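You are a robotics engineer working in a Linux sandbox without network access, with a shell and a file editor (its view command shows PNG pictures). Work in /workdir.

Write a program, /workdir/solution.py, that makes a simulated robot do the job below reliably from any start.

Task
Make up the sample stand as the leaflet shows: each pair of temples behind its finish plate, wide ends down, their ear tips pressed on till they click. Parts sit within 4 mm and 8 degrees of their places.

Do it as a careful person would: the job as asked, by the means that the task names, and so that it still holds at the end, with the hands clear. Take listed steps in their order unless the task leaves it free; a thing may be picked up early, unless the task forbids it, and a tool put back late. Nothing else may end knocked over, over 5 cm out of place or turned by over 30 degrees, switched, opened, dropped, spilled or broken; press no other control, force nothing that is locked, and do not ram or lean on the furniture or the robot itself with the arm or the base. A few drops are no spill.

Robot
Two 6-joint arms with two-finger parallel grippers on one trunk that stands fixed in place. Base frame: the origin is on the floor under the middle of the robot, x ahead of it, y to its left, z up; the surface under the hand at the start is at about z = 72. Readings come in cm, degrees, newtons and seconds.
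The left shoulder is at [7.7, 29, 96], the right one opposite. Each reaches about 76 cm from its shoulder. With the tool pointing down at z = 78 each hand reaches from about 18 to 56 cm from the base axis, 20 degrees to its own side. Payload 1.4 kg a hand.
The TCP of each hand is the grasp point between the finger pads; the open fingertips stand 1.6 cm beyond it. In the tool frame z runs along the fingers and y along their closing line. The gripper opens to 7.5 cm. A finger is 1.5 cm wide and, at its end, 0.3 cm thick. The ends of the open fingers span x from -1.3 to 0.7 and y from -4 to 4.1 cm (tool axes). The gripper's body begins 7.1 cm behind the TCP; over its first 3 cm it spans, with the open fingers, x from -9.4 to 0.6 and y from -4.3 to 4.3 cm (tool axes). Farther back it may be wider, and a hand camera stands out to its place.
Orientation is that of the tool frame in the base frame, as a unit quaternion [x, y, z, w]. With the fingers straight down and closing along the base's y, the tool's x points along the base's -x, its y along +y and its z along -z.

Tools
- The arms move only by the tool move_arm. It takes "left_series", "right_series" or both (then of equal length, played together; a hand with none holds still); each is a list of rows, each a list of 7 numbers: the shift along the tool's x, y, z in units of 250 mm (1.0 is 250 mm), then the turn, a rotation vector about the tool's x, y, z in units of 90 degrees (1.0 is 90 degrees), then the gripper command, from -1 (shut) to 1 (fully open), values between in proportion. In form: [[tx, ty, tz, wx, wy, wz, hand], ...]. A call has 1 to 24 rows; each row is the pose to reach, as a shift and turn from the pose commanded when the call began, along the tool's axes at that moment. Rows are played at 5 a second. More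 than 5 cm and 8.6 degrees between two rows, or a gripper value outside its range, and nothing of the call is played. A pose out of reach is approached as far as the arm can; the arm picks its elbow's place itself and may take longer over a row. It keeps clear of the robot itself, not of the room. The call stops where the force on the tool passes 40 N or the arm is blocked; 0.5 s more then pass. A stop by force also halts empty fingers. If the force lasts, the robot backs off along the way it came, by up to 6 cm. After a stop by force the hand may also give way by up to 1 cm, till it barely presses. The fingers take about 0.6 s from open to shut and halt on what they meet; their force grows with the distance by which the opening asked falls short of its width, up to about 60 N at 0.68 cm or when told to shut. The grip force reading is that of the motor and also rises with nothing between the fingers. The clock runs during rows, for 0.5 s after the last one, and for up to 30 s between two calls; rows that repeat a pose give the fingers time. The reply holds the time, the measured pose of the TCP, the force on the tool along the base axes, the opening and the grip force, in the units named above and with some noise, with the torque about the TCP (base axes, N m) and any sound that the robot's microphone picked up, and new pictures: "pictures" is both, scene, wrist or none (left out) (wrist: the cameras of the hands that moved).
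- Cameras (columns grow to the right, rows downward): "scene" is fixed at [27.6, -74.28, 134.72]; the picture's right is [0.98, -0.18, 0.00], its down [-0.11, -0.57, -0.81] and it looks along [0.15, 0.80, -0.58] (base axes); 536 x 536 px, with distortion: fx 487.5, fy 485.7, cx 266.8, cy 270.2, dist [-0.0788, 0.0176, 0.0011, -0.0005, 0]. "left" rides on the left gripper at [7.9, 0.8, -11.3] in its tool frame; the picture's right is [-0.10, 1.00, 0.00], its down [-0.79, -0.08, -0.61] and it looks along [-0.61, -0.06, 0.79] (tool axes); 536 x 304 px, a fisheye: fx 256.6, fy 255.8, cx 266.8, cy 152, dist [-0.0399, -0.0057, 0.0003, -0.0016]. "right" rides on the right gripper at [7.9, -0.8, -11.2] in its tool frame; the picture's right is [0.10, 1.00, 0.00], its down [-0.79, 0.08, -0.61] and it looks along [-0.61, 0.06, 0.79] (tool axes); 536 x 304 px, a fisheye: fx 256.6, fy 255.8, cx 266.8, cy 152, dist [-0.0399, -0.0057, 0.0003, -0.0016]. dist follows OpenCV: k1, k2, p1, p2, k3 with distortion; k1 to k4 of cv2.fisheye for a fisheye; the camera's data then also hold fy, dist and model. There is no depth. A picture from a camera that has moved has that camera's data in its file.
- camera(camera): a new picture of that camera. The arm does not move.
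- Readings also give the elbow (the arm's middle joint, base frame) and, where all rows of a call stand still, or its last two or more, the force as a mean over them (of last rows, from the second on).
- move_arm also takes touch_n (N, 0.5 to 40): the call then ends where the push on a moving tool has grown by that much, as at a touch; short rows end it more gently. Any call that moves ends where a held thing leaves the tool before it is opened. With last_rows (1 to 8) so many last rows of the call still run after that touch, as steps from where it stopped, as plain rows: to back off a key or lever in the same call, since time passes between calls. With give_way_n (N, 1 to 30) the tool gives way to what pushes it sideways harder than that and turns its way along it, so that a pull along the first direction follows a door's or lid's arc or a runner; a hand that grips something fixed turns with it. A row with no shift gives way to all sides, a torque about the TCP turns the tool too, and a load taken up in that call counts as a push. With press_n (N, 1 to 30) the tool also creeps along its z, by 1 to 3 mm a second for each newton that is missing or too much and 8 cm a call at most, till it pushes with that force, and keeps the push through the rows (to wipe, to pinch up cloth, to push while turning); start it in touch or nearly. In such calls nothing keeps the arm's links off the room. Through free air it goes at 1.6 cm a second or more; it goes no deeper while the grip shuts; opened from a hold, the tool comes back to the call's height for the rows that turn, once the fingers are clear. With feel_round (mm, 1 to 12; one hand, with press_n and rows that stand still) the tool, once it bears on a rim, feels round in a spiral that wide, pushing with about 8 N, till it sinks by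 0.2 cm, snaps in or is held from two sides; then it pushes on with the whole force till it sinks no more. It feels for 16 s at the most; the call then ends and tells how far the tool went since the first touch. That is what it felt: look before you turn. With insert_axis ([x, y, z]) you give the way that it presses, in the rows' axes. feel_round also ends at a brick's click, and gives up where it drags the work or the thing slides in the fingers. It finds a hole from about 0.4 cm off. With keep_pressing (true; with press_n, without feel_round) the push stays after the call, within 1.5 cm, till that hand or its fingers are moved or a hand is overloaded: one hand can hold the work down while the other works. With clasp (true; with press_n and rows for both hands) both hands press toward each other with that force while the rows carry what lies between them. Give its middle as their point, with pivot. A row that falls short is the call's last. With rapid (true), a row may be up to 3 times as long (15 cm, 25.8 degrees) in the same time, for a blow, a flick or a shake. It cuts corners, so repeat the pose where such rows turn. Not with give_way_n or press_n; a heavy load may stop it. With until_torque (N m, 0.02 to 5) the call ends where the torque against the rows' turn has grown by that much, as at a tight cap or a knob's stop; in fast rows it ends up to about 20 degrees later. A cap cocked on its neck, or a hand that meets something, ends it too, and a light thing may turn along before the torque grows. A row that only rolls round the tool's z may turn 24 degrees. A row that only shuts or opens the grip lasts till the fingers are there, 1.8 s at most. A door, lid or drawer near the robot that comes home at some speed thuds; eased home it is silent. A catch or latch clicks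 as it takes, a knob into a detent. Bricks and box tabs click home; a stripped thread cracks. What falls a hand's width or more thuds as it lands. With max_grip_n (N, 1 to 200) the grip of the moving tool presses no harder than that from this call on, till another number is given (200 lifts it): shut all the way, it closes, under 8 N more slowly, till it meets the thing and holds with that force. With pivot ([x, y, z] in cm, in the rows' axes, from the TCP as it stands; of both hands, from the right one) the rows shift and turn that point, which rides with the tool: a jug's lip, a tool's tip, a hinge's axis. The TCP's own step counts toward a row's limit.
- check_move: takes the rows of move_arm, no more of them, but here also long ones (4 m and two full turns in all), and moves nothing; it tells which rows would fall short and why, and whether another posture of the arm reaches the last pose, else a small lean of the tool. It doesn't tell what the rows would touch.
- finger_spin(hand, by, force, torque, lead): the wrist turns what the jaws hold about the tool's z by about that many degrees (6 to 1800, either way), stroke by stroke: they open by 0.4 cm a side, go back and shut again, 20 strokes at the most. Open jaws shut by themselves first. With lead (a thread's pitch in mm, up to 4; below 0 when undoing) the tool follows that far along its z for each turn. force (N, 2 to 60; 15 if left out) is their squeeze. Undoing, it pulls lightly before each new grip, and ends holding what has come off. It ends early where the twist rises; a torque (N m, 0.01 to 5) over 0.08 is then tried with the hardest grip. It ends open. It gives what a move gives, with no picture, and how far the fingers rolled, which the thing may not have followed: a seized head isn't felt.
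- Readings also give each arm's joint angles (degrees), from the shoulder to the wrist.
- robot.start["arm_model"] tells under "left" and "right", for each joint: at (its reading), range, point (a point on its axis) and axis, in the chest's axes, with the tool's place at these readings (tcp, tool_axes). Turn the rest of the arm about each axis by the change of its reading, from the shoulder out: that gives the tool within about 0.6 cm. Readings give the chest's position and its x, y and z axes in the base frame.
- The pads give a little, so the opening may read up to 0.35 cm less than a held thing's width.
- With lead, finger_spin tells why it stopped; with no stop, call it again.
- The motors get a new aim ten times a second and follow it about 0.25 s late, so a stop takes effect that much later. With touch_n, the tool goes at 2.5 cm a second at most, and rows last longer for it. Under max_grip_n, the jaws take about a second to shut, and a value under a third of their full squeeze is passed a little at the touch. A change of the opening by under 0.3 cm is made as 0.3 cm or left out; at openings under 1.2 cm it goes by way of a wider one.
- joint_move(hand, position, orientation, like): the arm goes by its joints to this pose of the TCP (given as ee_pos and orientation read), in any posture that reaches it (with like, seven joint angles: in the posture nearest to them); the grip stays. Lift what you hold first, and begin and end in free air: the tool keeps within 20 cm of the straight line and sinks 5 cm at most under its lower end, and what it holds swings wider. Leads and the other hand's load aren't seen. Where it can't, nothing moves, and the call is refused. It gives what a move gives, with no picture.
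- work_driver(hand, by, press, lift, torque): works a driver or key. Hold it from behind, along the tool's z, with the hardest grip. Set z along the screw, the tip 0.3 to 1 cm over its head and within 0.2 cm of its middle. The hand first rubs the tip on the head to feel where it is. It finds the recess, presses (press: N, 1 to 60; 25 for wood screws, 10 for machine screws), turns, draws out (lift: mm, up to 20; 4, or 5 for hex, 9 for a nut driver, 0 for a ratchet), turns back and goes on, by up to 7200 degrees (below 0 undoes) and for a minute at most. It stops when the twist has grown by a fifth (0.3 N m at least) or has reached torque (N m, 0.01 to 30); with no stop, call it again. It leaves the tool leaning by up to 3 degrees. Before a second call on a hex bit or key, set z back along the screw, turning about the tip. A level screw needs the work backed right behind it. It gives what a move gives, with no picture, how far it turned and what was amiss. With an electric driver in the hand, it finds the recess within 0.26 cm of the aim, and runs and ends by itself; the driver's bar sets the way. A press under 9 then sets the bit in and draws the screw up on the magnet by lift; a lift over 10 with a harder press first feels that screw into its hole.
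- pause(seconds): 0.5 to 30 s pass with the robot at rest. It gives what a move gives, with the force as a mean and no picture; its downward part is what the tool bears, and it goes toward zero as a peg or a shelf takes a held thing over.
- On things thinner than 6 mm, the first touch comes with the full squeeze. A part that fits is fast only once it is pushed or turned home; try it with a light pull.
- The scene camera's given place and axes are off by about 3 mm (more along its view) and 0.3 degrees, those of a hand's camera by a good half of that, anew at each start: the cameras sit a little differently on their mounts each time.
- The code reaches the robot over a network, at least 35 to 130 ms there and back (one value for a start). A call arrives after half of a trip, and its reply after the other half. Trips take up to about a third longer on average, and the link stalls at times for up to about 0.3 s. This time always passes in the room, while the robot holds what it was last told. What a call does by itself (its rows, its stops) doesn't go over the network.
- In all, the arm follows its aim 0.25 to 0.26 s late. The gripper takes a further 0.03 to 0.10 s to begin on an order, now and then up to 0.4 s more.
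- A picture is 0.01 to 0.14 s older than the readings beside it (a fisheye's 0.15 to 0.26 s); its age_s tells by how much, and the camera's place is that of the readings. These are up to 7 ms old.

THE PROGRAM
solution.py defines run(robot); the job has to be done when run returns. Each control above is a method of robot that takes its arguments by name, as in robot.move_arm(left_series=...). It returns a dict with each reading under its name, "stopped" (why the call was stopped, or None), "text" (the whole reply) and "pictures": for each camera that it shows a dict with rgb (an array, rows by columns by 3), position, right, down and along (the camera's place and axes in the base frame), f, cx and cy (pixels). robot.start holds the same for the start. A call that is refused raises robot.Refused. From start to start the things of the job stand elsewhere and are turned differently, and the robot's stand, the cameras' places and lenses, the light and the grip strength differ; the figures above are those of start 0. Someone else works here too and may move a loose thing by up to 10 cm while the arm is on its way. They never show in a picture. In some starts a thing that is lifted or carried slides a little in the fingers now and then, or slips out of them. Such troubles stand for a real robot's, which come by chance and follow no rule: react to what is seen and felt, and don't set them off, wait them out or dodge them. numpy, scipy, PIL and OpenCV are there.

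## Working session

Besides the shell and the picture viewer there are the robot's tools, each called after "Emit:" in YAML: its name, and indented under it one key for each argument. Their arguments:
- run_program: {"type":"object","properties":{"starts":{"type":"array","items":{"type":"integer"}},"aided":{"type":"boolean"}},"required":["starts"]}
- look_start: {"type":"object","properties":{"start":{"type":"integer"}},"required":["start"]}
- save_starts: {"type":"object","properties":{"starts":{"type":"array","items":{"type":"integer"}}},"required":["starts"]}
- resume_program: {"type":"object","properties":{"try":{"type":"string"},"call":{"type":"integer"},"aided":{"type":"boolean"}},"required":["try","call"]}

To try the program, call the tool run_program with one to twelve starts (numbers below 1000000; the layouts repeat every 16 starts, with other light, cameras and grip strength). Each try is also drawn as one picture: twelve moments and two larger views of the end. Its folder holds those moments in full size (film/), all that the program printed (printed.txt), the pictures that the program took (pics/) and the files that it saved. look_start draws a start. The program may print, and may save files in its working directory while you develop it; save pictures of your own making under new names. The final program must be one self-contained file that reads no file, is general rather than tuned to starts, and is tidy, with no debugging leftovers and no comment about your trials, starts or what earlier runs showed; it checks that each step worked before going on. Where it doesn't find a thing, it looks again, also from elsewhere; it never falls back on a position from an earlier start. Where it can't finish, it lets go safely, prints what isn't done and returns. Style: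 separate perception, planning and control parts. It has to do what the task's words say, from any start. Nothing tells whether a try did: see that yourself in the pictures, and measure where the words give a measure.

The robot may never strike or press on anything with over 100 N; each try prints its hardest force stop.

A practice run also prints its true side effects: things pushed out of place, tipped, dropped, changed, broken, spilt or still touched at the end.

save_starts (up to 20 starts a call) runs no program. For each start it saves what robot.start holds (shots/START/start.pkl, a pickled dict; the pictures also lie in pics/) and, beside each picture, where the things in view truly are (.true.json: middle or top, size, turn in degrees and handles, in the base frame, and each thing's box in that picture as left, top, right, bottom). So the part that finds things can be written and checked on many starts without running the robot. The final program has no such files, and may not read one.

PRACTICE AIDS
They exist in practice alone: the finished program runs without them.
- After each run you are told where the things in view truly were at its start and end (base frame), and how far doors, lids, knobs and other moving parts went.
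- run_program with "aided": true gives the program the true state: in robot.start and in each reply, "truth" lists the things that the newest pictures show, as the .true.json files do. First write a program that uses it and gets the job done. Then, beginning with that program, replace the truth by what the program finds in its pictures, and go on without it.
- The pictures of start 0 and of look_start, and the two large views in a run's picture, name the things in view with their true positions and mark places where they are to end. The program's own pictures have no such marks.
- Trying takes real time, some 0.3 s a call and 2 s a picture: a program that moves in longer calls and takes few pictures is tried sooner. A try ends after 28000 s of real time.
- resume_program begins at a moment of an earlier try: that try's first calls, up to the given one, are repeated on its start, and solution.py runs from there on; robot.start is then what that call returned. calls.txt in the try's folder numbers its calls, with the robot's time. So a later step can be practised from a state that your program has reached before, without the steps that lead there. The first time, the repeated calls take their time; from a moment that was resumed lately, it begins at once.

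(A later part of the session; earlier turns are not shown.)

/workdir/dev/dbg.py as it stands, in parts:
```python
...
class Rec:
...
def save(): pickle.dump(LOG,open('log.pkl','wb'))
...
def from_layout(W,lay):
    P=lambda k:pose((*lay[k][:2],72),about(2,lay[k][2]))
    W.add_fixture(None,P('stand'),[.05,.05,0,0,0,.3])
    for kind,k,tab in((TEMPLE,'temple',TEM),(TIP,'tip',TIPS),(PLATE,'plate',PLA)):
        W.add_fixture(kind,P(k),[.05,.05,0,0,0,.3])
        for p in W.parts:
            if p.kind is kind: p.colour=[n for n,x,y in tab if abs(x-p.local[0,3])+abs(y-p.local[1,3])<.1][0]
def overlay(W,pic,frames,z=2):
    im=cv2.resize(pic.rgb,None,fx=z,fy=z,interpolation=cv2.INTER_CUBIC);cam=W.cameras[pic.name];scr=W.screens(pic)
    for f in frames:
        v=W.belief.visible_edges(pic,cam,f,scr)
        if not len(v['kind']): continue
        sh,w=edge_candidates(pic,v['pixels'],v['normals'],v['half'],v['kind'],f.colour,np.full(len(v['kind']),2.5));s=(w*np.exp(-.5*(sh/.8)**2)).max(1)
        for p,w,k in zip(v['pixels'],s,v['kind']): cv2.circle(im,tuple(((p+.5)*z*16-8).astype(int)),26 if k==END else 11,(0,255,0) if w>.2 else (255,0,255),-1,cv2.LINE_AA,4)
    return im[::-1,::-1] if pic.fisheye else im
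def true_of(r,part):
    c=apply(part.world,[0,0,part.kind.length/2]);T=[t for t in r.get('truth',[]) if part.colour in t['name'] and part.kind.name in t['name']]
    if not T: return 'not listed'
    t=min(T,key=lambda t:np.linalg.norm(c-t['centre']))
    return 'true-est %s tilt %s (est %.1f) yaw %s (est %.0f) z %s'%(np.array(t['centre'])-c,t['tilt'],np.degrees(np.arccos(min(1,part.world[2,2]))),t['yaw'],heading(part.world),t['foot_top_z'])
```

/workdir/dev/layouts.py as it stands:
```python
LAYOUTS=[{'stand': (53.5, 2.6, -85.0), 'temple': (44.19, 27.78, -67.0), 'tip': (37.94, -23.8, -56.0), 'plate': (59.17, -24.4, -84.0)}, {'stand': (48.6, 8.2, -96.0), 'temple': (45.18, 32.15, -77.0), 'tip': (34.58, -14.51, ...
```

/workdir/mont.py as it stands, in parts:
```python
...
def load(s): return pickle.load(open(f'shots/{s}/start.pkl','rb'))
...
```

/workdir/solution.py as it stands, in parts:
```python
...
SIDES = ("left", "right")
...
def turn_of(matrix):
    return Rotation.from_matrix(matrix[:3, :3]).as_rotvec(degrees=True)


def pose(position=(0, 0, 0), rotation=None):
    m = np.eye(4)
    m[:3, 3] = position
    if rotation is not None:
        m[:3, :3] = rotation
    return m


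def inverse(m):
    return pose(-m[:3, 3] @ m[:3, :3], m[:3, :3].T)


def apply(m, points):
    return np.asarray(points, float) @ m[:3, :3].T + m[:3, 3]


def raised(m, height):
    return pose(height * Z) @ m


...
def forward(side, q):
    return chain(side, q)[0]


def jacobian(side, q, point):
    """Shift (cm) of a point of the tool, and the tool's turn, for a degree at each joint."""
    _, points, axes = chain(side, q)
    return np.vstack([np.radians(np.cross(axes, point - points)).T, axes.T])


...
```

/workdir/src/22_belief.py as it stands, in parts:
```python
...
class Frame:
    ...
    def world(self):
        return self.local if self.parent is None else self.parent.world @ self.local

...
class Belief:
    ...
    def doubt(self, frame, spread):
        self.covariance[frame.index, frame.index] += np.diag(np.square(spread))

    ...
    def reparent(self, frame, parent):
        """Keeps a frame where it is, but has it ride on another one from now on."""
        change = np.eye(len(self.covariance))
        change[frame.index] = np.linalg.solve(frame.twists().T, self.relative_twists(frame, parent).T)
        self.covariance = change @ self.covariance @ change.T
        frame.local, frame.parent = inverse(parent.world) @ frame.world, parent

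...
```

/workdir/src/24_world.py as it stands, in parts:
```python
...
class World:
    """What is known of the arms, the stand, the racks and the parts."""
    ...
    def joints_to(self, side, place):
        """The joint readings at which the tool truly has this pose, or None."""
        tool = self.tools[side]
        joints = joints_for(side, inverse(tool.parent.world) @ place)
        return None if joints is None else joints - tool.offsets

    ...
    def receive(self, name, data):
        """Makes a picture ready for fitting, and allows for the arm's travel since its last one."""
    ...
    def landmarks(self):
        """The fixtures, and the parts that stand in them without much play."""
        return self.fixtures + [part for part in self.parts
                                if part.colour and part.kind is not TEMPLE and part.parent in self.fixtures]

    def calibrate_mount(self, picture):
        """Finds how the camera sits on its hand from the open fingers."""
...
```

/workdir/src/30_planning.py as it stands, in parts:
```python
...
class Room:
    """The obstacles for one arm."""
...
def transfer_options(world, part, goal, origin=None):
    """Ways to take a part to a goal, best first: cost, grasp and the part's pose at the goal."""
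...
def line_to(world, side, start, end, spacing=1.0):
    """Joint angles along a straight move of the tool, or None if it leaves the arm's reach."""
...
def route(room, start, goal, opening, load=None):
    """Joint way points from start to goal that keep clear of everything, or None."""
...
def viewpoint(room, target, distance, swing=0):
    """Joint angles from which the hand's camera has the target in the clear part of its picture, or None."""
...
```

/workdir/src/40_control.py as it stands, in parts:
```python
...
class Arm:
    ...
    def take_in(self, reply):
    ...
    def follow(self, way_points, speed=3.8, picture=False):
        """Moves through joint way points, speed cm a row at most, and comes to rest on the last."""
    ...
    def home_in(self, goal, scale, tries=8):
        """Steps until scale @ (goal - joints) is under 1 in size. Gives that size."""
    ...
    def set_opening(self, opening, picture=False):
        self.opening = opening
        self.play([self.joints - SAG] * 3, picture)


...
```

```bash
cd /workdir && cat src/30_planning.py src/40_control.py dev/dbg.py lib.py ld.py; head -c 1500 dev/layouts.py
```

```text
# ======================================================================================
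# Planning
# ======================================================================================

PAD = np.array([-0.3, 0, 0.5])
PARK = {side: np.array([-45, 18, 83, 78, 90, 0.0]) for side in SIDES}


def surface_points(solid, spacing):
    """Points on the top and the upright edges of a box."""
    low, high = solid.points.min(0), solid.points.max(0)
    x, y, z = (np.linspace(a, b, 1 + int(np.ceil((b - a) / spacing))) for a, b in zip(low, high))
    return np.array(list(itertools.product(x, y, z[-1:])) + list(itertools.product(x[[0, -1]], y[[0, -1]], z)))


def outer_points(shape):
    """A shape as points with radii."""
    if isinstance(shape, Rod):
        z, half = shape.sections[:, 0], shape.sections[:, 1]
        heights = np.linspace(0.2, z[-1] - 0.3, int(z[-1] / 0.5))
        return np.column_stack([heights[:, None] * Z, np.interp(heights, z, half)])
    spacing = 0.5 if shape is PLATE.shape else 0.9
    return np.pad(np.vstack([surface_points(solid, spacing) for solid in shape.solids]), ((0, 0), (0, 1)))


OUTER_POINTS = {shape: outer_points(shape)
                for shape in [STAND_SHAPE] + [kind.shape for kind in KINDS] + [kind.rack_shape for kind in KINDS]}


def arm_spheres(side, joints):
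    """The links from the elbow to the wrist, as centres and radii."""
    points = chain(side, joints)[1]
    centres = np.vstack([np.linspace(points[2], points[3], 7), points[4]])
    return np.column_stack([centres, np.full(len(centres), 4.2)])


class Room:
    """The obstacles for one arm."""

    def __init__(self, world, side, without=(), extra=()):
        self.world, self.side = world, side
        tool = world.tools[side]
        things = [(frame.shape, frame.world) for frame in world.fixtures + world.parts
                  if frame not in without and frame.parent is not tool] + list(extra)
        self.points = np.vstack([np.column_stack([apply(place, OUTER_POINTS[shape][:, :3]), OUTER_POINTS[shape][:, 3]])
                                 for shape, place in things])
        self.solids = [(solid, inverse(place)) for shape, place in things for solid in shape.solids]

    def hand_clearance(self, place, opening, limit=2.5):
        """The gap between the gripper and anything else, up to a limit."""
        local = apply(inverse(place), self.points[:, :3])
        gap = limit
        for solid in gripper_solids(opening):
            reach = gap + self.points[:, 3:]
            near = ((local > solid.points.min(0) - reach) & (local < solid.points.max(0) + reach)).all(1)
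            gap = min(gap, apply(place, solid.points)[:, 2].min() - TABLE,
                      np.min(solid.distance(local[near]) - self.points[near, 3], initial=limit))
        return gap

    def load_clearance(self, shape, place):
        points = apply(place, OUTER_POINTS[shape][:, :3])
        gaps = [solid.distance(apply(back, points)) for solid, back in self.solids] + [points[:, 2] - TABLE]
        return (np.min(gaps, 0) - OUTER_POINTS[shape][:, 3]).min()

    def clearance(self, joints, opening, load=None):
        place = self.world.tool_at(self.side, joints)
        gap = self.hand_clearance(place, opening)
        if load:
            gap = min(gap, self.load_clearance(load.shape, place @ load.local))
        return gap


class Grasp:
    """How a hand holds a part: the tool's pose in the part's frame, and the opening on the way to it."""

    def __init__(self, kind, side, yaw, pitch):
        self.side, self.yaw, self.pitch = side, yaw, pitch
        self.by_edges = yaw % 180 == 90
        rotation = about(2, yaw) @ about(1, -pitch) @ POINTING_DOWN
        self.tool = pose(-rotation @ PAD, rotation)
        finger_end = apply(self.tool, [(0.6, 0, 1.6), (-0.55, 0, 1.6), (-1.5, 0, 0.7)])[:, 2].min()
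        self.depth = {TEMPLE: 2.6, TIP: 2.2, PLATE: 1.15}[kind]
        self.tool = raised(self.tool, kind.length - self.depth - finger_end)
        self.span = ({TEMPLE: 0.37}.get(kind, kind.width) if self.by_edges else kind.thickness)
        self.opening = self.span + (0.8 if kind is PLATE and self.by_edges else 1.5)

    def __str__(self):
        return f"{self.side} hand, yaw {self.yaw}, pitch {self.pitch}"


def stance_cost(room, place, opening, rise):
    """How awkward it is to work with the tool at this pose and up to rise above it; inf if it can't be done."""
    joints = [room.world.joints_to(room.side, raised(place, height)) for height in (0, rise)]
    spare = min(joint_room(q) for q in joints)
    if spare < 3.5:
        return np.inf
    gap = room.hand_clearance(place, opening)
    if gap > 0.15:
        gap = min(gap, *(room.hand_clearance(raised(place, share * rise), opening) for share in (0.5, 1)))
    if gap <= 0.15:
        return np.inf
    return 6 / spare + 0.6 / gap + 8 / (joints[0][2] - 20)


HALF_TURN = pose(rotation=about(2, 180))


def transfer_options(world, part, goal, origin=None):
    """Ways to take a part to a goal, best first: cost, grasp and the part's pose at the goal."""
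    origin = part.world if origin is None else origin
    goals = [goal] if part.kind is PLATE else [goal, goal @ HALF_TURN]
    options = []
    for side in SIDES:
        room = Room(world, side, [part])
        for yaw, pitch in itertools.product((0, 90, 180, 270), range(-40, 76, 4)):
            grasp = Grasp(part.kind, side, yaw, pitch)
            if joint_room(world.joints_to(side, origin @ grasp.tool)) < 3.5:
                continue
            placing, best = min((stance_cost(room, end @ grasp.tool, grasp.opening, 5), i) for i, end in enumerate(goals))
            if placing < np.inf:
                cost = placing + stance_cost(room, origin @ grasp.tool, grasp.opening, 4.5) + ((pitch - 15) / 40) ** 2
                if cost < np.inf:
                    options.append((cost, grasp, goals[best]))
    return sorted(options, key=lambda option: option[0])


def line_to(world, side, start, end, spacing=1.0):
    """Joint angles along a straight move of the tool, or None if it leaves the arm's reach."""
    shift, spin = end[:3, 3] - start[:3, 3], turn_of(end @ inverse(start))
    count = int(np.ceil(max(np.linalg.norm(shift) / spacing, np.linalg.norm(spin) / 5, 1)))
    path = [world.joints_to(side, pose(start[:3, 3] + share * shift, turn(share * spin) @ start[:3, :3]))
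            for share in np.arange(1, count + 1) / count]
    return path if min(joint_room(q) for q in path) > 0.5 else None


def route(room, start, goal, opening, load=None):
    """Joint way points from start to goal that keep clear of everything, or None."""
    world, side = room.world, room.side
    ends = [(world.tool_at(side, q)[:3, 3], room.clearance(q, opening, load)) for q in (start, goal)]

    def wanted(joints):
        point = world.tool_at(side, joints)[:3, 3]
        return min(2.2, *(gap - 0.15 + 0.22 * max(np.linalg.norm(point - end) - 1.5, 0) for end, gap in ends))

    def free(a, b):
        shares = np.linspace(0, 1, 2 + int(np.abs(b - a).max() / 1.5))[1:]
        steps = [a + share * (b - a) for share in shares]
        return all(room.clearance(q, opening, load) >= wanted(q) for q in steps[::6] + steps)

    def above(joints, height):
        for retreat in (0, 0.3, 0.7, 1.2):
            place = raised(world.tool_at(side, joints), height)
            place[:2, 3] += retreat * height * unit(shoulder(side)[:2] - place[:2, 3])
            lifted = world.joints_to(side, place)
            if joint_room(lifted) > 2:
                return lifted
        return joints

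    if free(start, goal):
        return [goal]
    rises = [[q for q in (above(end, height) for height in (3, 6, 10, 15, 21)) if free(end, q)] or [end]
             for end in (start, goal)]
    pairs = sorted(itertools.product(*rises), key=lambda pair: np.abs(np.diff([start, *pair, goal], axis=0)).max(1).sum())
    for first, last in pairs:
        if free(first, last):
            return [first, last, goal]
    random = np.random.default_rng(0)
    for _ in range(150):
        first, last = pairs[random.integers(len(pairs))]
        middle = above((first + last) / 2, 8) + random.normal(0, 14, 6)
        if joint_room(middle) > 2 and free(first, middle) and free(middle, last):
            return [first, middle, last, goal]
    return None


def viewpoint(room, target, distance, swing=0):
    """Joint angles from which the hand's camera has the target in the clear part of its picture, or None."""
    offset = target - shoulder(room.side)
    for pitch in range(0, 75, 3):
        rotation = about(2, np.degrees(np.arctan2(offset[1], offset[0])) + swing) @ about(1, -pitch) @ POINTING_DOWN
        eye = target - distance * rotation @ about(1, -24) @ Z
        joints = room.world.joints_to(room.side, pose(eye - rotation @ CAMERA_MOUNT[room.side][:3, 3], rotation))
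        if joint_room(joints) > 5 and room.clearance(joints, 7.5) > 2.4:
            return joints
    return None

# ======================================================================================
# Control
# ======================================================================================

# Friction makes a moving joint trail its aim, and weight makes it sag. A joint stays put under a
# short pulse of its aim up to a threshold (first row: downward in angle), and follows a share of the rest.
LAG = np.array([0.32, 1.42, 0.83, 0.88, 0.66, 0.58])
SAG = np.array([0, 0.18, 0.18, 0, 0, 0])
PULSE_THRESHOLD = np.array([[0.55, 2.6, 1.5, 1.8, 0.5, 0.85], [0.55, 2.1, 1.25, 1.25, 0.5, 0.85]])
PULSE_SHARE = np.array([0.27, 0.55, 0.8, 0.7, 0.25, 0.35])
SMALLEST_STEP = np.array([0.03, 0.3, 0.15, 0.15, 0.05, 0.08])
LARGEST_PULSE = np.array([0.4, 0.9, 0.8, 0.8, 0.45, 0.5])
STEP_SCATTER = np.array([0.04, 0.22, 0.14, 0.14, 0.05, 0.09])
STIFFNESS = np.radians([80, 80, 80, 25, 10, 10])  # N m for each degree


class Trouble(Exception):
    """A step did not work."""


class Arm:
    """Moves one arm in joint angles, making up for its friction."""

    def __init__(self, robot, world, side):
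        self.robot, self.world, self.side = robot, world, side
        self.tool = world.tools[side]
        self.threshold = PULSE_THRESHOLD.copy()
        self.opening = 7.5
        self.take_in(robot.start)
        self.aim = self.tool.joints

    @property
    def joints(self):
        return self.tool.joints

    def take_in(self, reply):
        self.reply = reply
        side = self.side
        read = pose(reply[side + "_ee_pos"], Rotation.from_quat(reply[side + "_orientation"]).as_matrix())
        joints = np.delete(reply[side + "_joint angles"], 2)
        tool = forward(side, joints)
        gap = np.r_[read[:3, 3] - tool[:3, 3], turn_of(read @ inverse(tool))]
        weights = np.array([60] * 3 + [12] * 3)
        model = np.vstack([weights[:, None] * jacobian(side, joints, tool[:3, 3]), 20 * np.eye(6)])
        self.world.read_joints(side, joints + np.linalg.lstsq(model, np.r_[weights * gap, np.zeros(6)], rcond=None)[0])
        self.tool.opening = max(reply[side + "_grip_width"], 0)

    def play(self, aims, picture=False, **options):
        """Sends rows of joint aims, putting in more where they lie too far apart."""
        rows, last = [], self.aim
        for aim in np.clip(aims, JOINT_RANGE[:, 0] - (0, 0, 5, 0, 0, 0), JOINT_RANGE[:, 1]):
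            move = inverse(forward(self.side, last)) @ forward(self.side, aim)
            count = int(max(np.linalg.norm(move[:3, 3]) / 4.7, np.linalg.norm(turn_of(move)) / 8.2)) + 1
            rows += list(np.linspace(last, aim, count + 1)[1:])
            last = aim
        batches = np.array_split(rows, int(np.ceil(len(rows) / 24)))
        for batch in batches:
            back = inverse(forward(self.side, self.aim))
            moves = [back @ forward(self.side, aim) for aim in batch]
            series = [np.r_[move[:3, 3] / 25, turn_of(move) / 90, self.opening / 3.75 - 1].tolist() for move in moves]
            wanted = {"pictures": "wrist"} if picture and batch is batches[-1] else {}
            self.take_in(self.robot.move_arm(**{self.side + "_series": series}, **wanted, **options))
            self.aim = batch[-1]
            if self.reply["stopped"]:
                self.aim = self.joints
                raise Trouble(f"the {self.side} arm was stopped: {self.reply['stopped']}")

    def follow(self, way_points, speed=3.8, picture=False):
        """Moves through joint way points, speed cm a row at most, and comes to rest on the last."""
        points = np.array([self.joints, *way_points])
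        places = [forward(self.side, q) for q in points]
        moves = [inverse(a) @ b for a, b in zip(places, places[1:])]
        lengths = [max(np.linalg.norm(move[:3, 3]), np.linalg.norm(turn_of(move)) / 1.9) + 1e-6 for move in moves]
        along = np.r_[0, np.cumsum(lengths)]
        count = int(np.ceil(along[-1] / speed + 0.7))
        pace = np.ones(count)
        pace[[0, -1]] = 0.6
        stations = np.r_[0, np.cumsum(pace)] / pace.sum() * along[-1]
        path = np.column_stack([np.interp(stations, along, angles) for angles in points.T])
        aims, resting, lead = [], path[0].copy(), np.zeros(6)
        for joints in path[1:]:
            moved = np.abs(joints - resting) > 0.25 * LAG
            lead = np.where(moved, np.sign(joints - resting) * LAG, lead)
            resting = np.where(moved, joints, resting)
            aims.append(joints + lead - SAG)
        self.play(aims + [aims[-1]] * 2 + [path[-1] - SAG], picture)

    def step(self, change, picture=False):
        """A small move: held aims for the joints that go far, pulses for the others."""
        start, way = self.joints, np.sign(change)
        far = np.abs(change) > LARGEST_PULSE
        index = (way > 0).astype(int), np.arange(6)
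        held = change + way * LAG
        pulse = way * self.threshold[index] + change / PULSE_SHARE
        rows = [0 * change, np.where(far, held, pulse)] + [np.where(far, held, change)] * (3 if far.any() else 0) + [change]
        self.play(start - SAG + rows, picture)
        missed = way * (change - (self.joints - start))
        self.threshold[index] += np.where(far, 0, np.clip(0.4 * missed / PULSE_SHARE, -0.2, 0.2))

    def home_in(self, goal, scale, tries=8):
        """Steps until scale @ (goal - joints) is under 1 in size. Gives that size."""
        for attempt in range(tries + 1):
            gap = scale @ (goal - self.joints)
            if np.linalg.norm(gap) < 1 or attempt == tries:
                break
            change = best_step(scale, gap)
            if not change.any():
                break
            self.step(change)
        return np.linalg.norm(gap)

    def set_opening(self, opening, picture=False):
        self.opening = opening
        self.play([self.joints - SAG] * 3, picture)


def best_step(scale, gap):
    """The joint step that is expected to leave the least of a scaled gap; few joints scatter less."""
    best, least = np.zeros(6), gap @ gap
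    for chosen in itertools.product((False, True), repeat=6):
        chosen = np.array(chosen)
        columns = scale[:, chosen]
        change = np.zeros(6)
        change[chosen] = np.linalg.solve(columns.T @ columns + 0.05 * np.eye(chosen.sum()), columns.T @ gap)
        change = np.sign(change) * np.maximum(np.abs(change), SMALLEST_STEP)
        scatter = chosen * (0.6 * STEP_SCATTER + 0.1 * np.minimum(np.abs(change), 1))
        cost = ((gap - scale @ change) ** 2).sum() + ((scale * scatter) ** 2).sum()
        if cost < least:
            best, least = change, cost
    return best

import pickle,time
np.set_printoptions(precision=2,suppress=True,linewidth=200)
LOG=[]
class Rec:
    def __init__(s,robot): s._r=robot;s.start=robot.start;s.Refused=robot.Refused;s.tag='';s.last=robot.start;s.n=0;LOG.append(dict(tag='start',r=robot.start,call='start',kw={}))
    def __getattr__(s,name):
        def f(**kw):
            r=getattr(s._r,name)(**kw);s.n+=1;LOG.append(dict(tag=s.tag,call=name,kw=kw,r=r));s.last={**s.last,**r};return r
        return f
def save(): pickle.dump(LOG,open('log.pkl','wb'))
TEM=[('gold',-1.6,2),('gold',1.6,-2),('nickel',-4.8,-2),('nickel',4.8,2),('copper',4.8,-2),('copper',-4.8,2),('black',1.6,2),('black',-1.6,-2)]
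TIPS=[('brown',-1.6,-2),('brown',1.6,2),('blue',-4.8,2),('blue',4.8,-2),('green',-4.8,-2),('green',-1.6,2),('red',1.6,-2),('red',4.8,2)]
PLA=[('gold',-2.7,2),('nickel',-2.7,-2),('copper',2.7,2),('black',2.7,-2)]
def from_layout(W,lay):
    P=lambda k:pose((*lay[k][:2],72),about(2,lay[k][2]))
    W.add_fixture(None,P('stand'),[.05,.05,0,0,0,.3])
    for kind,k,tab in((TEMPLE,'temple',TEM),(TIP,'tip',TIPS),(PLATE,'plate',PLA)):
        W.add_fixture(kind,P(k),[.05,.05,0,0,0,.3])
        for p in W.parts:
            if p.kind is kind: p.colour=[n for n,x,y in tab if abs(x-p.local[0,3])+abs(y-p.local[1,3])<.1][0]
def overlay(W,pic,frames,z=2):
    im=cv2.resize(pic.rgb,None,fx=z,fy=z,interpolation=cv2.INTER_CUBIC);cam=W.cameras[pic.name];scr=W.screens(pic)
    for f in frames:
        v=W.belief.visible_edges(pic,cam,f,scr)
        if not len(v['kind']): continue
        sh,w=edge_candidates(pic,v['pixels'],v['normals'],v['half'],v['kind'],f.colour,np.full(len(v['kind']),2.5));s=(w*np.exp(-.5*(sh/.8)**2)).max(1)
        for p,w,k in zip(v['pixels'],s,v['kind']): cv2.circle(im,tuple(((p+.5)*z*16-8).astype(int)),26 if k==END else 11,(0,255,0) if w>.2 else (255,0,255),-1,cv2.LINE_AA,4)
    return im[::-1,::-1] if pic.fisheye else im
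def true_of(r,part):
    c=apply(part.world,[0,0,part.kind.length/2]);T=[t for t in r.get('truth',[]) if part.colour in t['name'] and part.kind.name in t['name']]
    if not T: return 'not listed'
    t=min(T,key=lambda t:np.linalg.norm(c-t['centre']))
    return 'true-est %s tilt %s (est %.1f) yaw %s (est %.0f) z %s'%(np.array(t['centre'])-c,t['tilt'],np.degrees(np.arccos(min(1,part.world[2,2]))),t['yaw'],heading(part.world),t['foot_top_z'])
import glob
from ld import *
for _f in sorted(glob.glob('/workdir/src/*.py'))+['/workdir/dev/dbg.py','/workdir/dev/layouts.py']: exec(compile(open(_f).read(),_f,'exec'))
import pickle,numpy as np,cv2,glob
np.set_printoptions(precision=2,suppress=True,linewidth=200)
def log(n):
    return pickle.load(open((glob.glob(f'/workdir/runs/{n}/log.pkl')+glob.glob(f'/workdir/runs/{n}*/log.pkl'))[0],'rb'))
def pics(L):
    return [(e['tag'],c,p,e) for e in L for c,p in (e['r'].get('pictures') or {}).items()]
def mont(ims,cols,path,z=1,labels=None):
    ims=[cv2.resize(i,None,fx=z,fy=z,interpolation=cv2.INTER_CUBIC) if z!=1 else i.copy() for i in ims]
    if labels:
        for i,l in zip(ims,labels): cv2.putText(i,str(l),(4,16),0,0.55,(255,255,0),1,cv2.LINE_AA)
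    h=max(i.shape[0] for i in ims);w=max(i.shape[1] for i in ims)
    ims=[np.pad(i,((0,h-i.shape[0]),(0,w-i.shape[1]),(0,0))) for i in ims]
    while len(ims)%cols: ims.append(np.zeros_like(ims[0]))
    cv2.imwrite('/workdir/v/'+path,np.vstack([np.hstack(ims[i:i+cols]) for i in range(0,len(ims),cols)])[...,::-1])
LAYOUTS=[{'stand': (53.5, 2.6, -85.0), 'temple': (44.19, 27.78, -67.0), 'tip': (37.94, -23.8, -56.0), 'plate': (59.17, -24.4, -84.0)}, {'stand': (48.6, 8.2, -96.0), 'temple': (45.18, 32.15, -77.0), 'tip': (34.58, -14.51, -97.0), 'plate': (53.85, -16.47, -56.0)}, {'stand': (47.5, 1.9, -78.0), 'temple': (49.31, 26.84, -85.0), 'tip': (45.3, -22.41, -82.0), 'plate': (58.6, -23.4, -109.0)}, {'stand': (52.1, 5.8, -90.0), 'temple': (49.48, 31.65, -85.0), 'tip': (40.75, -19.09, -98.0), 'plate': (53.83, -18.8, -114.0)}, {'stand': (52.0, -3.5, -103.0), 'temple': (47.23, 21.5, -121.0), 'tip': (43.49, -29.15, -113.0), 'plate': (62.2, -28.32, -84.0)}, {'stand': (64.0, 3.4, -85.0), 'temple': (48.96, 20.24, -75.0), 'tip': (44.35, -18.66, -98.0), 'plate': (66.25, -22.05, -115.0)}, {'stand': (41.4, 1.5, 163.0), 'temple': (49.1, 24.3, -94.0), 'tip': (37.58, -17.27, -78.0), 'plate': (51.1, -18.5, -90.0)}, {'stand': (61.1, 1.8, -89.0), 'temple': (41.81, 26.77, -93.0), 'tip': (49.46, -12.74, -95.0), 'plate': (62.15, -23.4, -73.0)}, {'stand': (63.2, -2.8, -85.0), 'temple': (49.7, 21.1, -86.0), 'tip': (47.91, -17.8, -67.0), 'plate': (65.85, -29.55, -71.0)}, {'stand': (51.6, 12.2, 52.0), 'temple': (57.53, 36.65, -104.0), 'tip': (46.49, -12.51, -103.0), 'plate': (63.15, -12.7, -77.0)}, {'stand': (48.1, 7.1, -47.0), 'temple': (49.14, 33.1, -106.0), 'tip': (40.16, -17.87, -118.0), 'plate': (56.15, -16.5, -88.0)}, {'stand': (43.9, -3.6, -83.0), 'temple': (38.25, 23.06, -101.0), 'tip': (28.29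, -18.79, -6
```

View /workdir/start0/pics/000_scene.png

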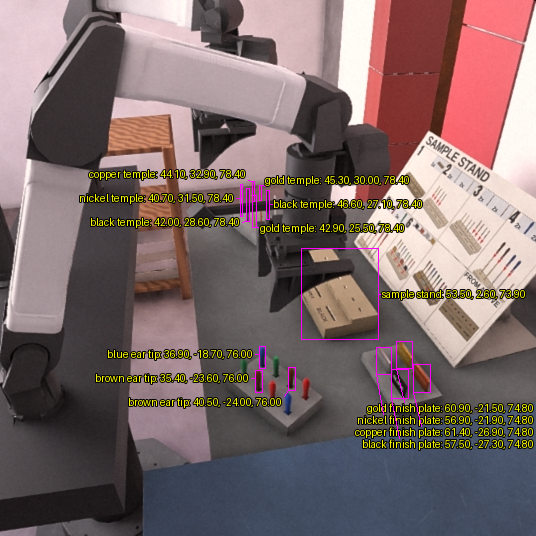

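```bash
cd /workdir && cat t5.py dev/e6.py; cat dev/base.py | head -40; ls shots/0 shots/0/pics; python -c "
import json;d=json.load(open('shots/0/pics/000_scene.true.json'));print(json.dumps(d)[:1500])"
```

```text
from lib import *
import t1
from t1 import STAND,tablegrey
D=dict(stand=None,temple=(13.35,8.05,3.1),tip=(13.4,8.05,2.45),plate=(12.5,8.05,1.85))
def setup(s):
    lay=layout(s);B=Belief();F={}
    for k in D:
        F[k]=Frame(B,pose((*lay[k][:2],72),about(2,lay[k][2])),None,STAND if k=='stand' else block(*D[k]),'tan' if k=='stand' else 'grey');B.doubt(F[k],[.04,.04,0,0,0,.3])
    T={h:ToolFrame(B,h,Frame(B,np.eye(4))) for h in SIDES};C={h:Frame(B,CAMERA_MOUNT[h],T[h]) for h in SIDES}
    for h in SIDES:
        B.doubt(T[h],[.8,1.3,1.3,3.5,1.5,2.3]);B.doubt(T[h].parent,[2,.7,1,0,0,0]);B.doubt(C[h],[.15]*3+[.17]*3)
        T[h].joints=np.array([5,25,85,70,90,0.]);T[h].correct(np.zeros(6))
        B.observe(B.sensitivity(T[h],None,np.tile(T[h].world[:3,3],(3,1)),np.eye(3)),np.zeros(3),.5)
    return B,F,T,C
GR=[Solid(x) for x in gripper_pieces(7.5)[:7]]
def run(s):
    B,F,T,C=setup(s);P=pics(log('009_start%d'%s))
    for i in (4,5,1,2,3,6,7,8,9,10,11,12):
        t,h,p,e=P[i];pic=Picture(h,p)
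        T[h].joints=joints_for(h,pic.stated_pose@inverse(CAMERA_MOUNT[h]));T[h].correct(np.zeros(6))
        B.doubt(T[h],[.25]*6);S=lambda:[(f,f.world,f.shape.solids,.1) for f in F.values()]+[(T[h],T[h].world,GR,.3)]
        tablegrey(pic,C[h],S(),(50,0));W0=T[h].world
        for w in ((50,20,8,3) if i in(4,6) else (20,6,3)):
            d,g,sup=B.match(pic,C[h],list(F.values()) if w<50 else [F['stand']],S(),w);B.correct(d)
        B.covariance-=g
        yield i,h,pic,B,F,T,C,sup,W0
if __name__=='__main__':
  rows=[];COL={}
  for s in (2,22,8,25,11,31):
    out=[]
    for i,h,pic,B,F,T,C,sup,W0 in run(s):
        out.append('%.2f/%.1f/%.1f'%(np.concatenate([v[1] for v in sup.values()]).mean(),10*np.linalg.norm(T[h].world[:3,3]-W0[:3,3]),np.linalg.norm(turn_of(T[h].world@inverse(W0)))))
        eye=C[h].world;col=lambda P:pic.at(pic.project(apply(inverse(eye),P))[:,None])[:,0]
        for k,tab,zz,ii in(('temple',TEM,np.linspace(3.8,5.5,5),(1,2,3)),('tip',TIP,np.linspace(3.5,6,5),(7,8,9)),('plate',PLA,np.linspace(4,4.2,3),(10,11,12))):
            if i in ii:
                for n,x,y in tab: COL.setdefault((k,n),[]).append(np.median(col(apply(F[k].world,[(x,y,z) for z in zz])),0))
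                COL.setdefault(('rack',k),[]).append(np.median(col(apply(F[k].world,[(x,-3.3,D[k][2]) for x in range(-5,6)])),0))
        if i in(4,5,6):
            COL.setdefault(('stand','top'),[]).append(np.median(col(apply(F['stand'].world,[(x,1.2,3.8) for x in range(-13,14)])),0))
        if s in(31,8) and i in(3,9):
            k,tab,z1=('temple',TEM,12.2) if i==3 else ('tip',TIP,7.5)
            for n,x,y in tab[:6]:
                c=apply(F[k].world,(x,y,0));a=unit(np.cross(Z,eye[:3,3]-c));u,z=np.meshgrid(np.arange(-1,1.001,1/60),np.arange(z1,z1-9.5,-1/60))
                uv=pic.project(apply(inverse(eye),c+u[...,None]*a+z[...,None]*Z)).astype(np.float32);im=cv2.remap(pic.rgb,uv,None,cv2.INTER_CUBIC)
                for zz in range(int(z1-9),int(z1)+1): im[int((z1-zz)*60),::6]=255
                im[::4,60]=255
                rows.append((i,im,'%d'%np.degrees(np.arcsin(abs(a@F[k].world[:3,1])))))
    print(s,' '.join(out))
  for k,v in COL.items(): v=np.array(v);print(k,np.median(v,0),1.48*np.median(abs(v-np.median(v,0)),0))
  rows.sort(key=lambda r:r[0]);mont([r[1] for r in rows],12,'a.png',1,[r[2] for r in rows])
import pickle
def readq(r,side):
    q=np.array(r[side+'_joint angles'])[[0,1,3,4,5,6]];T=pose(r[side+'_ee_pos'],Rotation.from_quat(r[side+'_orientation']).as_matrix())
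    return joints_for(side,T),q,T
def run(robot):
    LOG=[];side='left';rng=np.random.default_rng(1)
    dead=np.array([.45,1.3,1.0,1.1,.65,.6])
    def play(tag,Q,target):
        nonlocal aim
        A=inverse(forward(side,aim));rows=[]
        for q in Q:
            m=A@forward(side,q);rows.append([float(x) for x in np.r_[m[:3,3]/25,turn_of(m)/90,1]])
        r=robot.move_arm(left_series=rows,rapid=False);aim=Q[-1];q,qj,T=readq(r,side)
        LOG.append(dict(tag=tag,Q=np.array(Q),target=target,q=q,qj=qj,T=T,F=r['left_wrist_force'],M=r['left_moment'],clock=r['clock']));return q
    try:
      for p,yaw,pitch in (((46,8,92),0,25),((60,2,92),0,58),((42,18,92),-80,0)):
        T=pose(p,about(2,yaw)@about(1,-pitch)@POINTING_DOWN);q0=joints_for(side,T)
        robot.joint_move(hand=side,position=[float(x) for x in p],orientation=[float(x) for x in Rotation.from_matrix(T[:3,:3]).as_quat()]);aim=q0
        d=np.array([1,1,-1,1,1,1.])
        for k in range(6):
            t=q0+rng.uniform(-.4,.4,6);b=t-d*(dead+1.2);f=t+d*.6*dead
            play('step',[(aim+b)/2,b,b,(b+f)/2,f,f,f,t],t)
        for k in range(6):
            t=q0+rng.uniform(-.4,.4,6);b=t+d*(dead+1.2);f=t-d*.6*dead
            play('stepn',[(aim+b)/2,b,b,(b+f)/2,f,f,f,t],t)
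        for k in range(6):
            t=q0+rng.uniform(-.4,.4,6)
            play('dither',[t+np.array([.5,1.04,-1.1,.96,.7,.7])*a*(-1)**j for j,a in enumerate([1.5,2.5,2.5,2.5,2.3,2.1,1.9,1.7,1.5,1.3])]+[t],t)
        q=LOG[-1]['q']
        for k in range(16):
            s=np.sign(q0-q+1e-6);a=s*dead*rng.uniform(1.3,3,6);a[[1,2,3]]*=np.arange(3)==k%2+1
            q=play('pulse',[q,q+a,q],q)
    finally: pickle.dump(LOG,open('log.pkl','wb'))
import numpy as np, pickle, os, sys, time, cv2
from scipy.spatial.transform import Rotation as Rot
np.set_printoptions(precision=2,suppress=True,linewidth=200)
DOWN=np.array([[-1,0,0],[0,1,0],[0,0,-1.]])
def rz(a): return Rot.from_euler('z',a,degrees=True).as_matrix()
def ry(a): return Rot.from_euler('y',a,degrees=True).as_matrix()
def rx(a): return Rot.from_euler('x',a,degrees=True).as_matrix()
def toolR(yaw,pitch=0): # pitch>0: fingers point forward
    return rz(yaw)@ry(-pitch)@DOWN
LOG=[]
def save():
    pickle.dump(LOG,open('log.pkl','wb'))
class Arm:
    def __init__(s,robot,side):
        s.robot=robot;s.side=side;s.take(robot.start);s.cp=s.p.copy();s.cR=s.R.copy();s.g=1.
    def take(s,r):
        s.r=r;s.p=np.array(r[s.side+'_ee_pos']);s.R=Rot.from_quat(r[s.side+'_orientation']).as_matrix()
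    def rows(s,p,R,g,step=4.5,ang=8):
        dp=s.cR.T@(np.array(p)-s.cp);w=Rot.from_matrix(s.cR.T@R).as_rotvec(degrees=True)
        n=max(1,int(np.ceil(max(np.linalg.norm(dp)/step,np.linalg.norm(w)/ang))))
        return n,dp,w
    def go(s,p,R=None,g=None,step=4.5,ang=8,hold=0,tag='',**kw):
        R=s.cR if R is None else R; g=s.g if g is None else g
        while True:
            n,dp,w=s.rows(p,R,g,step,ang);m=min(n,24-hold)
            rows=[list(dp*(i+1)/n/25)+list(w*(i+1)/n/90)+[g] for i in range(m)]
            if m==n: rows+=[rows[-1]]*hold
            rows=[[float(x) for x in r] for r in rows]
            r=s.robot.move_arm(**{s.side+'_series':rows},**(kw if m==n else {}))
            s.cp=s.cp+s.cR@dp*m/n;s.cR=s.cR@Rot.from_rotvec(w*m/n,degrees=True).as_matrix();s.g=g
            s.take(r);LOG.append(dict(tag=tag,side=s.side,cp=s.cp.copy(),cR=s.cR.copy(),r=r))
            print(tag,s.side,'cmd',s.cp,'err',s.p-s.cp,'rot',Rot.from_matrix(s.R@s.cR.T).as_rotvec(degrees=True),'F',r[s.side+'_wrist_force'],'w',r[s.side+'_grip_width'],'t',r['clock'],r['stopped'])
            if m==n or r['stopped']: return r
    def pic(s,tag,cam=None):
        r=s.robot.camera(camera=cam or s.side);r={**s.r,**r};LOG.append(dict(tag=tag,side=s.side,cp=s.cp.copy(),cR=s.cR.copy(),r=r));return r
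def find(r,name):
    return [t for t in r['truth'] if name in t['name']]
shots/0:
pics
start.pkl

shots/0/pics:
000_left.json
000_left.png
000_left.true.json
000_right.json
000_right.png
000_right.true.json
000_scene.json
000_scene.png
000_scene.true.json
{"time_s": 0.0, "things": [{"name": "sample stand", "centre": [53.5, 2.6, 73.9], "size": [29.2, 10.4, 3.8], "yaw": -85.0, "tilt": 0, "foot_top_z": [72.0, 75.8], "box": [301, 248, 378, 339]}, {"name": "gold finish plate", "centre": [60.9, -21.5, 74.8], "size": [4.0, 0.3, 3.2], "yaw": -84.0, "tilt": 0, "foot_top_z": [73.2, 76.4], "box": [396, 341, 412, 368]}, {"name": "gold temple", "centre": [45.3, 30.0, 78.4], "size": [0.6, 0.2, 10.4], "yaw": -67.0, "tilt": 2, "foot_top_z": [73.2, 83.6], "box": [259, 185, 261, 200]}, {"name": "gold temple", "centre": [42.9, 25.5, 78.4], "size": [0.6, 0.2, 10.4], "yaw": -67.0, "tilt": 2, "foot_top_z": [73.2, 83.6], "box": [252, 195, 256, 227]}, {"name": "nickel finish plate", "centre": [56.9, -21.9, 74.8], "size": [4.0, 0.3, 3.2], "yaw": -84.0, "tilt": 0, "foot_top_z": [73.2, 76.4], "box": [376, 347, 391, 374]}, {"name": "nickel temple", "centre": [40.7, 31.5, 78.4], "size": [0.6, 0.2, 10.4], "yaw": -67.0, "tilt": 2, "foot_top_z": [73.2, 83.6], "box": [240, 184, 242, 216]}, {"name": "nickel temple", "centre": [47.8, 24.1, 78.4], "size": [0.6, 0.2, 10.4], "yaw": -67.0, "tilt": 2, "foot_top_z": [73.2, 83.6]}, {"name": "copper finish plate", "centre": [61.4, -26.9, 74.8], "size": [4.0, 0.3, 3.2], "yaw": -84.0, "tilt": 0, "foot_top_z": [73.2, 76.4], "box": [413, 364, 430, 392]}, {"name": "copper temple", "centre": [44.1, 22.5, 78.4], "size": [0.6, 0.2, 10.4], "yaw": -67.0, "tilt": 2, "foot_top_z": [73.2, 83.6]}, {"name": "copper temple", "centre":
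```

```bash
cd /workdir && cat > dev/e7.py <<'EOF'
def weights(side,q,point,flat,up,tilt):
    return np.diag(1/np.array([flat,flat,up,tilt,tilt,tilt*1.5]))@jacobian(side,q,point)
class Hand:
    def __init__(s,robot,W,side):
        s.robot,s.W,s.side=robot,W,side;s.arm=Arm(robot,W,side);s.tool=W.tools[side];s.load=None;s.n=0
    def look(s,frames=(),widths=(22,5),tag='',watch=None):
        W=s.W;r=s.robot.camera(camera=s.side);pic=W.receive(s.side,r['pictures'][s.side]);T0=s.tool.world
        fr=W.landmarks()+[f for f in frames if f not in W.landmarks()]
        sup=W.fit(pic,fr,widths);s.pic=pic
        allsup=np.concatenate([v[1] for v in sup.values()]) if sup else np.zeros(1)
        print(' look',s.side[0],tag,'n',len(allsup),'sup %.2f'%allsup.mean(),'moved',10*(s.tool.world[:3,3]-T0[:3,3]),['%.2f'%sup[f][1].mean() for f in frames if f in sup],true_of(r,watch) if watch else '')
        cv2.imwrite('o%s%03d_%s.png'%(s.side[0],s.n,tag),overlay(W,pic,fr)[...,::-1]);s.n+=1
        return sup
    def park(s):
        T=forward(s.side,PARK[s.side])
        s.arm.take_in(s.robot.joint_move(hand=s.side,position=T[:3,3].tolist(),orientation=Rotation.from_matrix(T[:3,:3]).as_quat().tolist()));s.arm.aim=PARK[s.side]
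    def travel(s,q):
        way=route(Room(s.W,s.side),s.arm.joints,q,s.arm.opening if s.load is None else 1,s.load)
        s.arm.follow(way)
    def settle(s,goal,point,flat=.06,up=.2,tilt=1.5,tries=8):
        q=s.W.joints_to(s.side,goal);n=s.robot.n
        e=s.arm.home_in(q,weights(s.side,q,apply(forward(s.side,q),point),flat,up,tilt),tries)
        print(' settle',s.robot.n-n,'steps e %.1f'%e,'miss mm',10*(apply(s.tool.world,point)-apply(goal,point)),'rot',turn_of(s.tool.world@inverse(goal)))
    def line(s,goal,speed=1.0):
        s.arm.follow(line_to(s.W,s.side,s.tool.world,goal),speed)
        print(' line miss mm',10*(s.tool.world[:3,3]-goal[:3,3]),'rot',turn_of(s.tool.world@inverse(goal)),'F',s.arm.reply[s.side+'_wrist_force'])
    def register(s):
        W=s.W
        q=viewpoint(Room(W,s.side),W.stand.world[:3,3]+3*Z,24);s.travel(q)
        r=s.robot.camera(camera=s.side);pic=W.receive(s.side,r['pictures'][s.side]);W.calibrate_mount(pic)
        g=W.belief.covariance.copy();W.fit(pic,[W.stand],(50,));W.belief.covariance=g
        s.look(widths=(20,8,3),tag='reg')
    def pick(s,part,grasp):
        W=s.W;s.arm.set_opening(grasp.opening);at=lambda h:raised(part.world@grasp.tool,h)
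        s.travel(W.joints_to(s.side,at(grasp.depth+2)))
        mates=[p for p in W.parts if p.parent is part.parent and p is not part]
        s.look([part]+mates,tag='hover',watch=part)
        s.line(at(grasp.depth+.6));s.look([part]+mates,tag='low',watch=part);s.settle(at(grasp.depth+.6),PAD,.12,.4,2)
        s.line(at(0));s.look([part],tag='at',watch=part);s.settle(at(0),PAD,.06,.15,1.2)
        s.look([part],tag='at2',watch=part)
        s.arm.set_opening(0);s.arm.set_opening(0);print(' width',s.arm.reply[s.side+'_grip_width'],s.arm.reply[s.side+'_grip_force'])
        W.belief.doubt(part,(.01,.01,0,1.5,1.5,2) if part.kind is TEMPLE else (.03,.03,.01,.7,.7,1))
        s.look([part],tag='shut',watch=part)
        W.belief.reparent(part,s.tool);s.load=part
        print(' in hand',part.local[:3,3],turn_of(part.local@grasp.tool),'plan',inverse(grasp.tool)[:3,3])
        s.line(raised(s.tool.world,4.),.8)
        W.belief.doubt(part,(.03,.03,.03,.3,.3,.3))
        s.look([part],tag='lifted',watch=part)
        print(' in hand',part.local[:3,3],turn_of(part.local@grasp.tool),' width',s.arm.reply[s.side+'_grip_width'])
    def place(s,goal,depth,extra=()):
        W=s.W;part=s.load;at=lambda h:raised(goal()@inverse(part.local),h);end=lambda:part.local[:3,3]
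        s.travel(W.joints_to(s.side,at(2.)))
        W.belief.doubt(part,(.03,.03,.03,.3,.3,.3))
        s.look([part,*extra],tag='over',watch=part)
        s.line(at(.6));s.look([part,*extra],tag='low',watch=part);s.settle(at(.35),end(),.05,.12,1.2)
        s.look([part,*extra],tag='low2',watch=part);s.settle(at(.3),end(),.05,.12,1.2)
        print(' in hand',part.local[:3,3])
        for h in (-.1,-.5):
            s.settle(at(h),end(),.05,.12,1.5,1)
        s.look([part,*extra],tag='in',watch=part)
        s.line(at(-depth),.6)
        s.look([part,*extra],tag='down',watch=part)
    def release(s,opening):
        W=s.W;part=s.load
        s.arm.set_opening(opening);W.belief.reparent(part,W.stand);s.load=None
        W.belief.doubt(part,(.03,.03,.3,1.5,1.5,1))
        s.look([part],tag='open',watch=part)
        s.line(raised(s.tool.world,4.));s.look([part],tag='clear',watch=part)
        print(' on stand',part.local[:3,3],turn_of(part.local))
def which(robot):
    for t in robot.start['truth']:
        for i,l in enumerate(LAYOUTS):
            if t['name']=='sample stand' and np.hypot(*(np.array(t['centre'][:2])-l['stand'][:2]))<.15: return i
def run(robot):
    robot=Rec(robot);W=World();H={h:Hand(robot,W,h) for h in SIDES}
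    try:
        from_layout(W,LAYOUTS[which(robot)])
        for h in H.values(): h.park()
        h=H['left'];h.register()
        for dx in (-1.6,1.6):
            mouth=pose((COLUMN['gold']+dx,2.6,UPPER_TIER))
            opts=[(o,p) for p in W.parts if p.kind is TEMPLE and p.colour=='gold' and p.parent is not W.stand for o in transfer_options(W,p,raised(W.stand.world@mouth,-2.6)) if o[1].side=='left']
            (c,g,end),p=min(opts,key=lambda o:o[0][0]);print(p,g,c)
            m=inverse(W.stand.world)@raised(end,2.6)
            h.pick(p,g);h.place(lambda:W.stand.world@m,2.0);h.release(g.opening)
    finally: save()
EOF
cat src/*.py dev/dbg.py dev/layouts.py dev/e7.py > solution.py; python -c "import solution"
```

```text
(no output)
```

Emit:
run_program:
  starts: [3,2]
  aided: true

```text
start 3: the program crashed; ended at 7 s after 4 calls; force stops 0; side effects: none; picture: runs/013_start3/film.png
truly, at the start (base frame, cm): sample stand middle [52.1, 5.8, 73.9], turned -90.0 degrees; gold finish plate middle [56.8, -17.2, 74.8], turned -114.0 degrees; gold temple middle [51.2, 33.4, 78.4], turned -85.0 degrees; gold temple middle [47.5, 29.9, 78.4], turned -85.0 degrees; nickel finish plate middle [53.1, -15.5, 74.8], turned -114.0 degrees; nickel temple middle [47.4, 36.3, 78.4], turned -85.0 degrees; nickel temple middle [51.8, 27.0, 78.4], turned -85.0 degrees; copper finish plate middle [54.5, -22.1, 74.8], turned -114.0 degrees; copper temple middle [47.8, 26.7, 78.4], turned -85.0 degrees; copper temple middle [51.0, 36.6, 78.4], turned -85.0 degrees; black finish plate middle [50.9, -20.4, 74.8], turned -114.0 degrees; black temple middle [51.5, 30.2, 78.4], turned -85.0 degrees; black temple middle [47.6, 33.1, 78.4], turned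 -85.0 degrees; brown ear tip middle [39.0, -17.2, 76.0], turned -98.0 degrees; brown ear tip middle [42.5, -21.0, 76.0], turned -98.0 degrees; blue ear tip middle [43.4, -14.6, 76.0], turned -98.0 degrees
truly, at the end (base frame, cm): sample stand middle [52.1, 5.8, 73.9], turned -90.0 degrees; gold finish plate middle [56.8, -17.2, 74.8], turned -114.0 degrees; gold temple middle [51.2, 33.4, 78.4], turned -85.0 degrees; gold temple middle [47.5, 29.9, 78.4], turned -85.0 degrees; nickel finish plate middle [53.1, -15.5, 74.8], turned -114.0 degrees; nickel temple middle [47.4, 36.3, 78.4], turned -85.0 degrees; nickel temple middle [51.8, 27.0, 78.4], turned -85.0 degrees; copper finish plate middle [54.5, -22.1, 74.8], turned -114.0 degrees; copper temple middle [47.8, 26.7, 78.4], turned -85.0 degrees; copper temple middle [51.0, 36.6, 78.4], turned -85.0 degrees; black finish plate middle [50.9, -20.4, 74.8], turned -114.0 degrees; black temple middle [51.5, 30.2, 78.4], turned -85.0 degrees; black temple middle [47.6, 33.1, 78.4], turned -85.0 degrees; brown ear tip middle [39.0, -17.2, 76.0], turned -98.0 degrees; brown ear tip middle [42.5, -21.0, 76.0], turned -98.0 degrees; blue ear tip middle [43.4, -14.6, 76.0], turned -98.0 degrees
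Traceback (most recent call last):
  File "solution.py", line 1156, in run
    h=H['left'];h.register()
                ~~~~~~~~~~^^
  File "solution.py", line 1108, in register
    g=W.belief.covariance.copy();W.fit(pic,[W.stand],(50,));W.belief.covariance=g
                                 ~~~~~^^^^^^^^^^^^^^^^^^^^^
  File "solution.py", line 708, in fit
    error, gained, support = self.belief.match(picture, self.cameras[picture.name], frames,
                             ~~~~~~~~~~~~~~~~~^^^^^^^^^^^^^^^^^^^^^^^^^^^^^^^^^^^^^^^^^^^^^
  File "solution.py", line 535, in match
    views = [(frame, self.visible_edges(picture, camera, frame, screens)) for frame in frames]
                     ~~~~~~~~~~~~~~~~~~^^^^^^^^^^^^^^^^^^^^^^^^^^^^^^^^^
  File "solution.py", line 518, in visible_edges
    near = -0.02 if owner is frame or owner is frame.parent and owner.shape else margin
                                                                ^^^^^^^^^^^
AttributeError: 'NoneType' object has no attribute 'shape'

start 2: the program crashed; ended at 8 s after 4 calls; force stops 0; side effects: none; picture: runs/013_start2/film.png
truly, at the start (base frame, cm): sample stand middle [47.5, 1.9, 73.9], turned -78.0 degrees; gold finish plate middle [61.4, -21.5, 74.8], turned -109.0 degrees; gold temple middle [51.1, 28.6, 78.4], turned -85.0 degrees; gold temple middle [47.4, 25.0, 78.4], turned -85.0 degrees; nickel finish plate middle [57.6, -20.2, 74.8], turned -109.0 degrees; nickel temple middle [47.2, 31.5, 78.4], turned -85.0 degrees; nickel temple middle [51.6, 22.2, 78.4], turned -85.0 degrees; copper finish plate middle [59.6, -26.6, 74.8], turned -109.0 degrees; copper temple middle [47.6, 21.9, 78.4], turned -85.0 degrees; copper temple middle [50.8,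 31.8, 78.4], turned -85.0 degrees; black finish plate middle [55.8, -25.3, 74.8], turned -109.0 degrees; black temple middle [51.4, 25.4, 78.4], turned -85.0 degrees; black temple middle [47.4, 28.3, 78.4], turned -85.0 degrees; brown ear tip middle [43.1, -21.1, 76.0], turned -82.0 degrees; brown ear tip middle [47.5, -23.7, 76.0], turned -82.0 degrees; blue ear tip middle [46.6, -17.4, 76.0], turned -82.0 degrees
truly, at the end (base frame, cm): sample stand middle [47.5, 1.9, 73.9], turned -78.0 degrees; gold finish plate middle [61.4, -21.5, 74.8], turned -109.0 degrees; gold temple middle [51.1, 28.6, 78.4], turned -85.0 degrees; gold temple middle [47.4, 25.0, 78.4], turned -85.0 degrees; nickel finish plate middle [57.6, -20.2, 74.8], turned -109.0 degrees; nickel temple middle [47.2, 31.5, 78.4], turned -85.0 degrees; nickel temple middle [51.6, 22.2, 78.4], turned -85.0 degrees; copper finish plate middle [59.6, -26.6, 74.8], turned -109.0 degrees; copper temple middle [47.6, 21.9, 78.4], turned -85.0 degrees; copper temple middle [50.8, 31.8, 78.4], turned -85.0 degrees; black finish plate middle [55.8, -25.3, 74.8], turned -109.0 degrees; black temple middle [51.4, 25.4, 78.4], turned -85.0 degrees; black temple middle [47.4, 28.3, 78.4], turned -85.0 degrees; brown ear tip middle [43.1, -21.1, 76.0], turned -82.0 degrees; brown ear tip middle [47.5, -23.7, 76.0], turned -82.0 degrees; blue ear tip middle [46.6, -17.4, 76.0], turned -82.0 degrees
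Traceback (most recent call last):
  File "solution.py", line 1156, in run
    h=H['left'];h.register()
                ~~~~~~~~~~^^
  File "solution.py", line 1108, in register
    g=W.belief.covariance.copy();W.fit(pic,[W.stand],(50,));W.belief.covariance=g
                                 ~~~~~^^^^^^^^^^^^^^^^^^^^^
  File "solution.py", line 708, in fit
    error, gained, support = self.belief.match(picture, self.cameras[picture.name], frames,
                             ~~~~~~~~~~~~~~~~~^^^^^^^^^^^^^^^^^^^^^^^^^^^^^^^^^^^^^^^^^^^^^
  File "solution.py", line 535, in match
    views = [(frame, self.visible_edges(picture, camera, frame, screens)) for frame in frames]
                     ~~~~~~~~~~~~~~~~~~^^^^^^^^^^^^^^^^^^^^^^^^^^^^^^^^^
  File "solution.py", line 518, in visible_edges
    near = -0.02 if owner is frame or owner is frame.parent and owner.shape else margin
                                                                ^^^^^^^^^^^
AttributeError: 'NoneType' object has no attribute 'shape'
```

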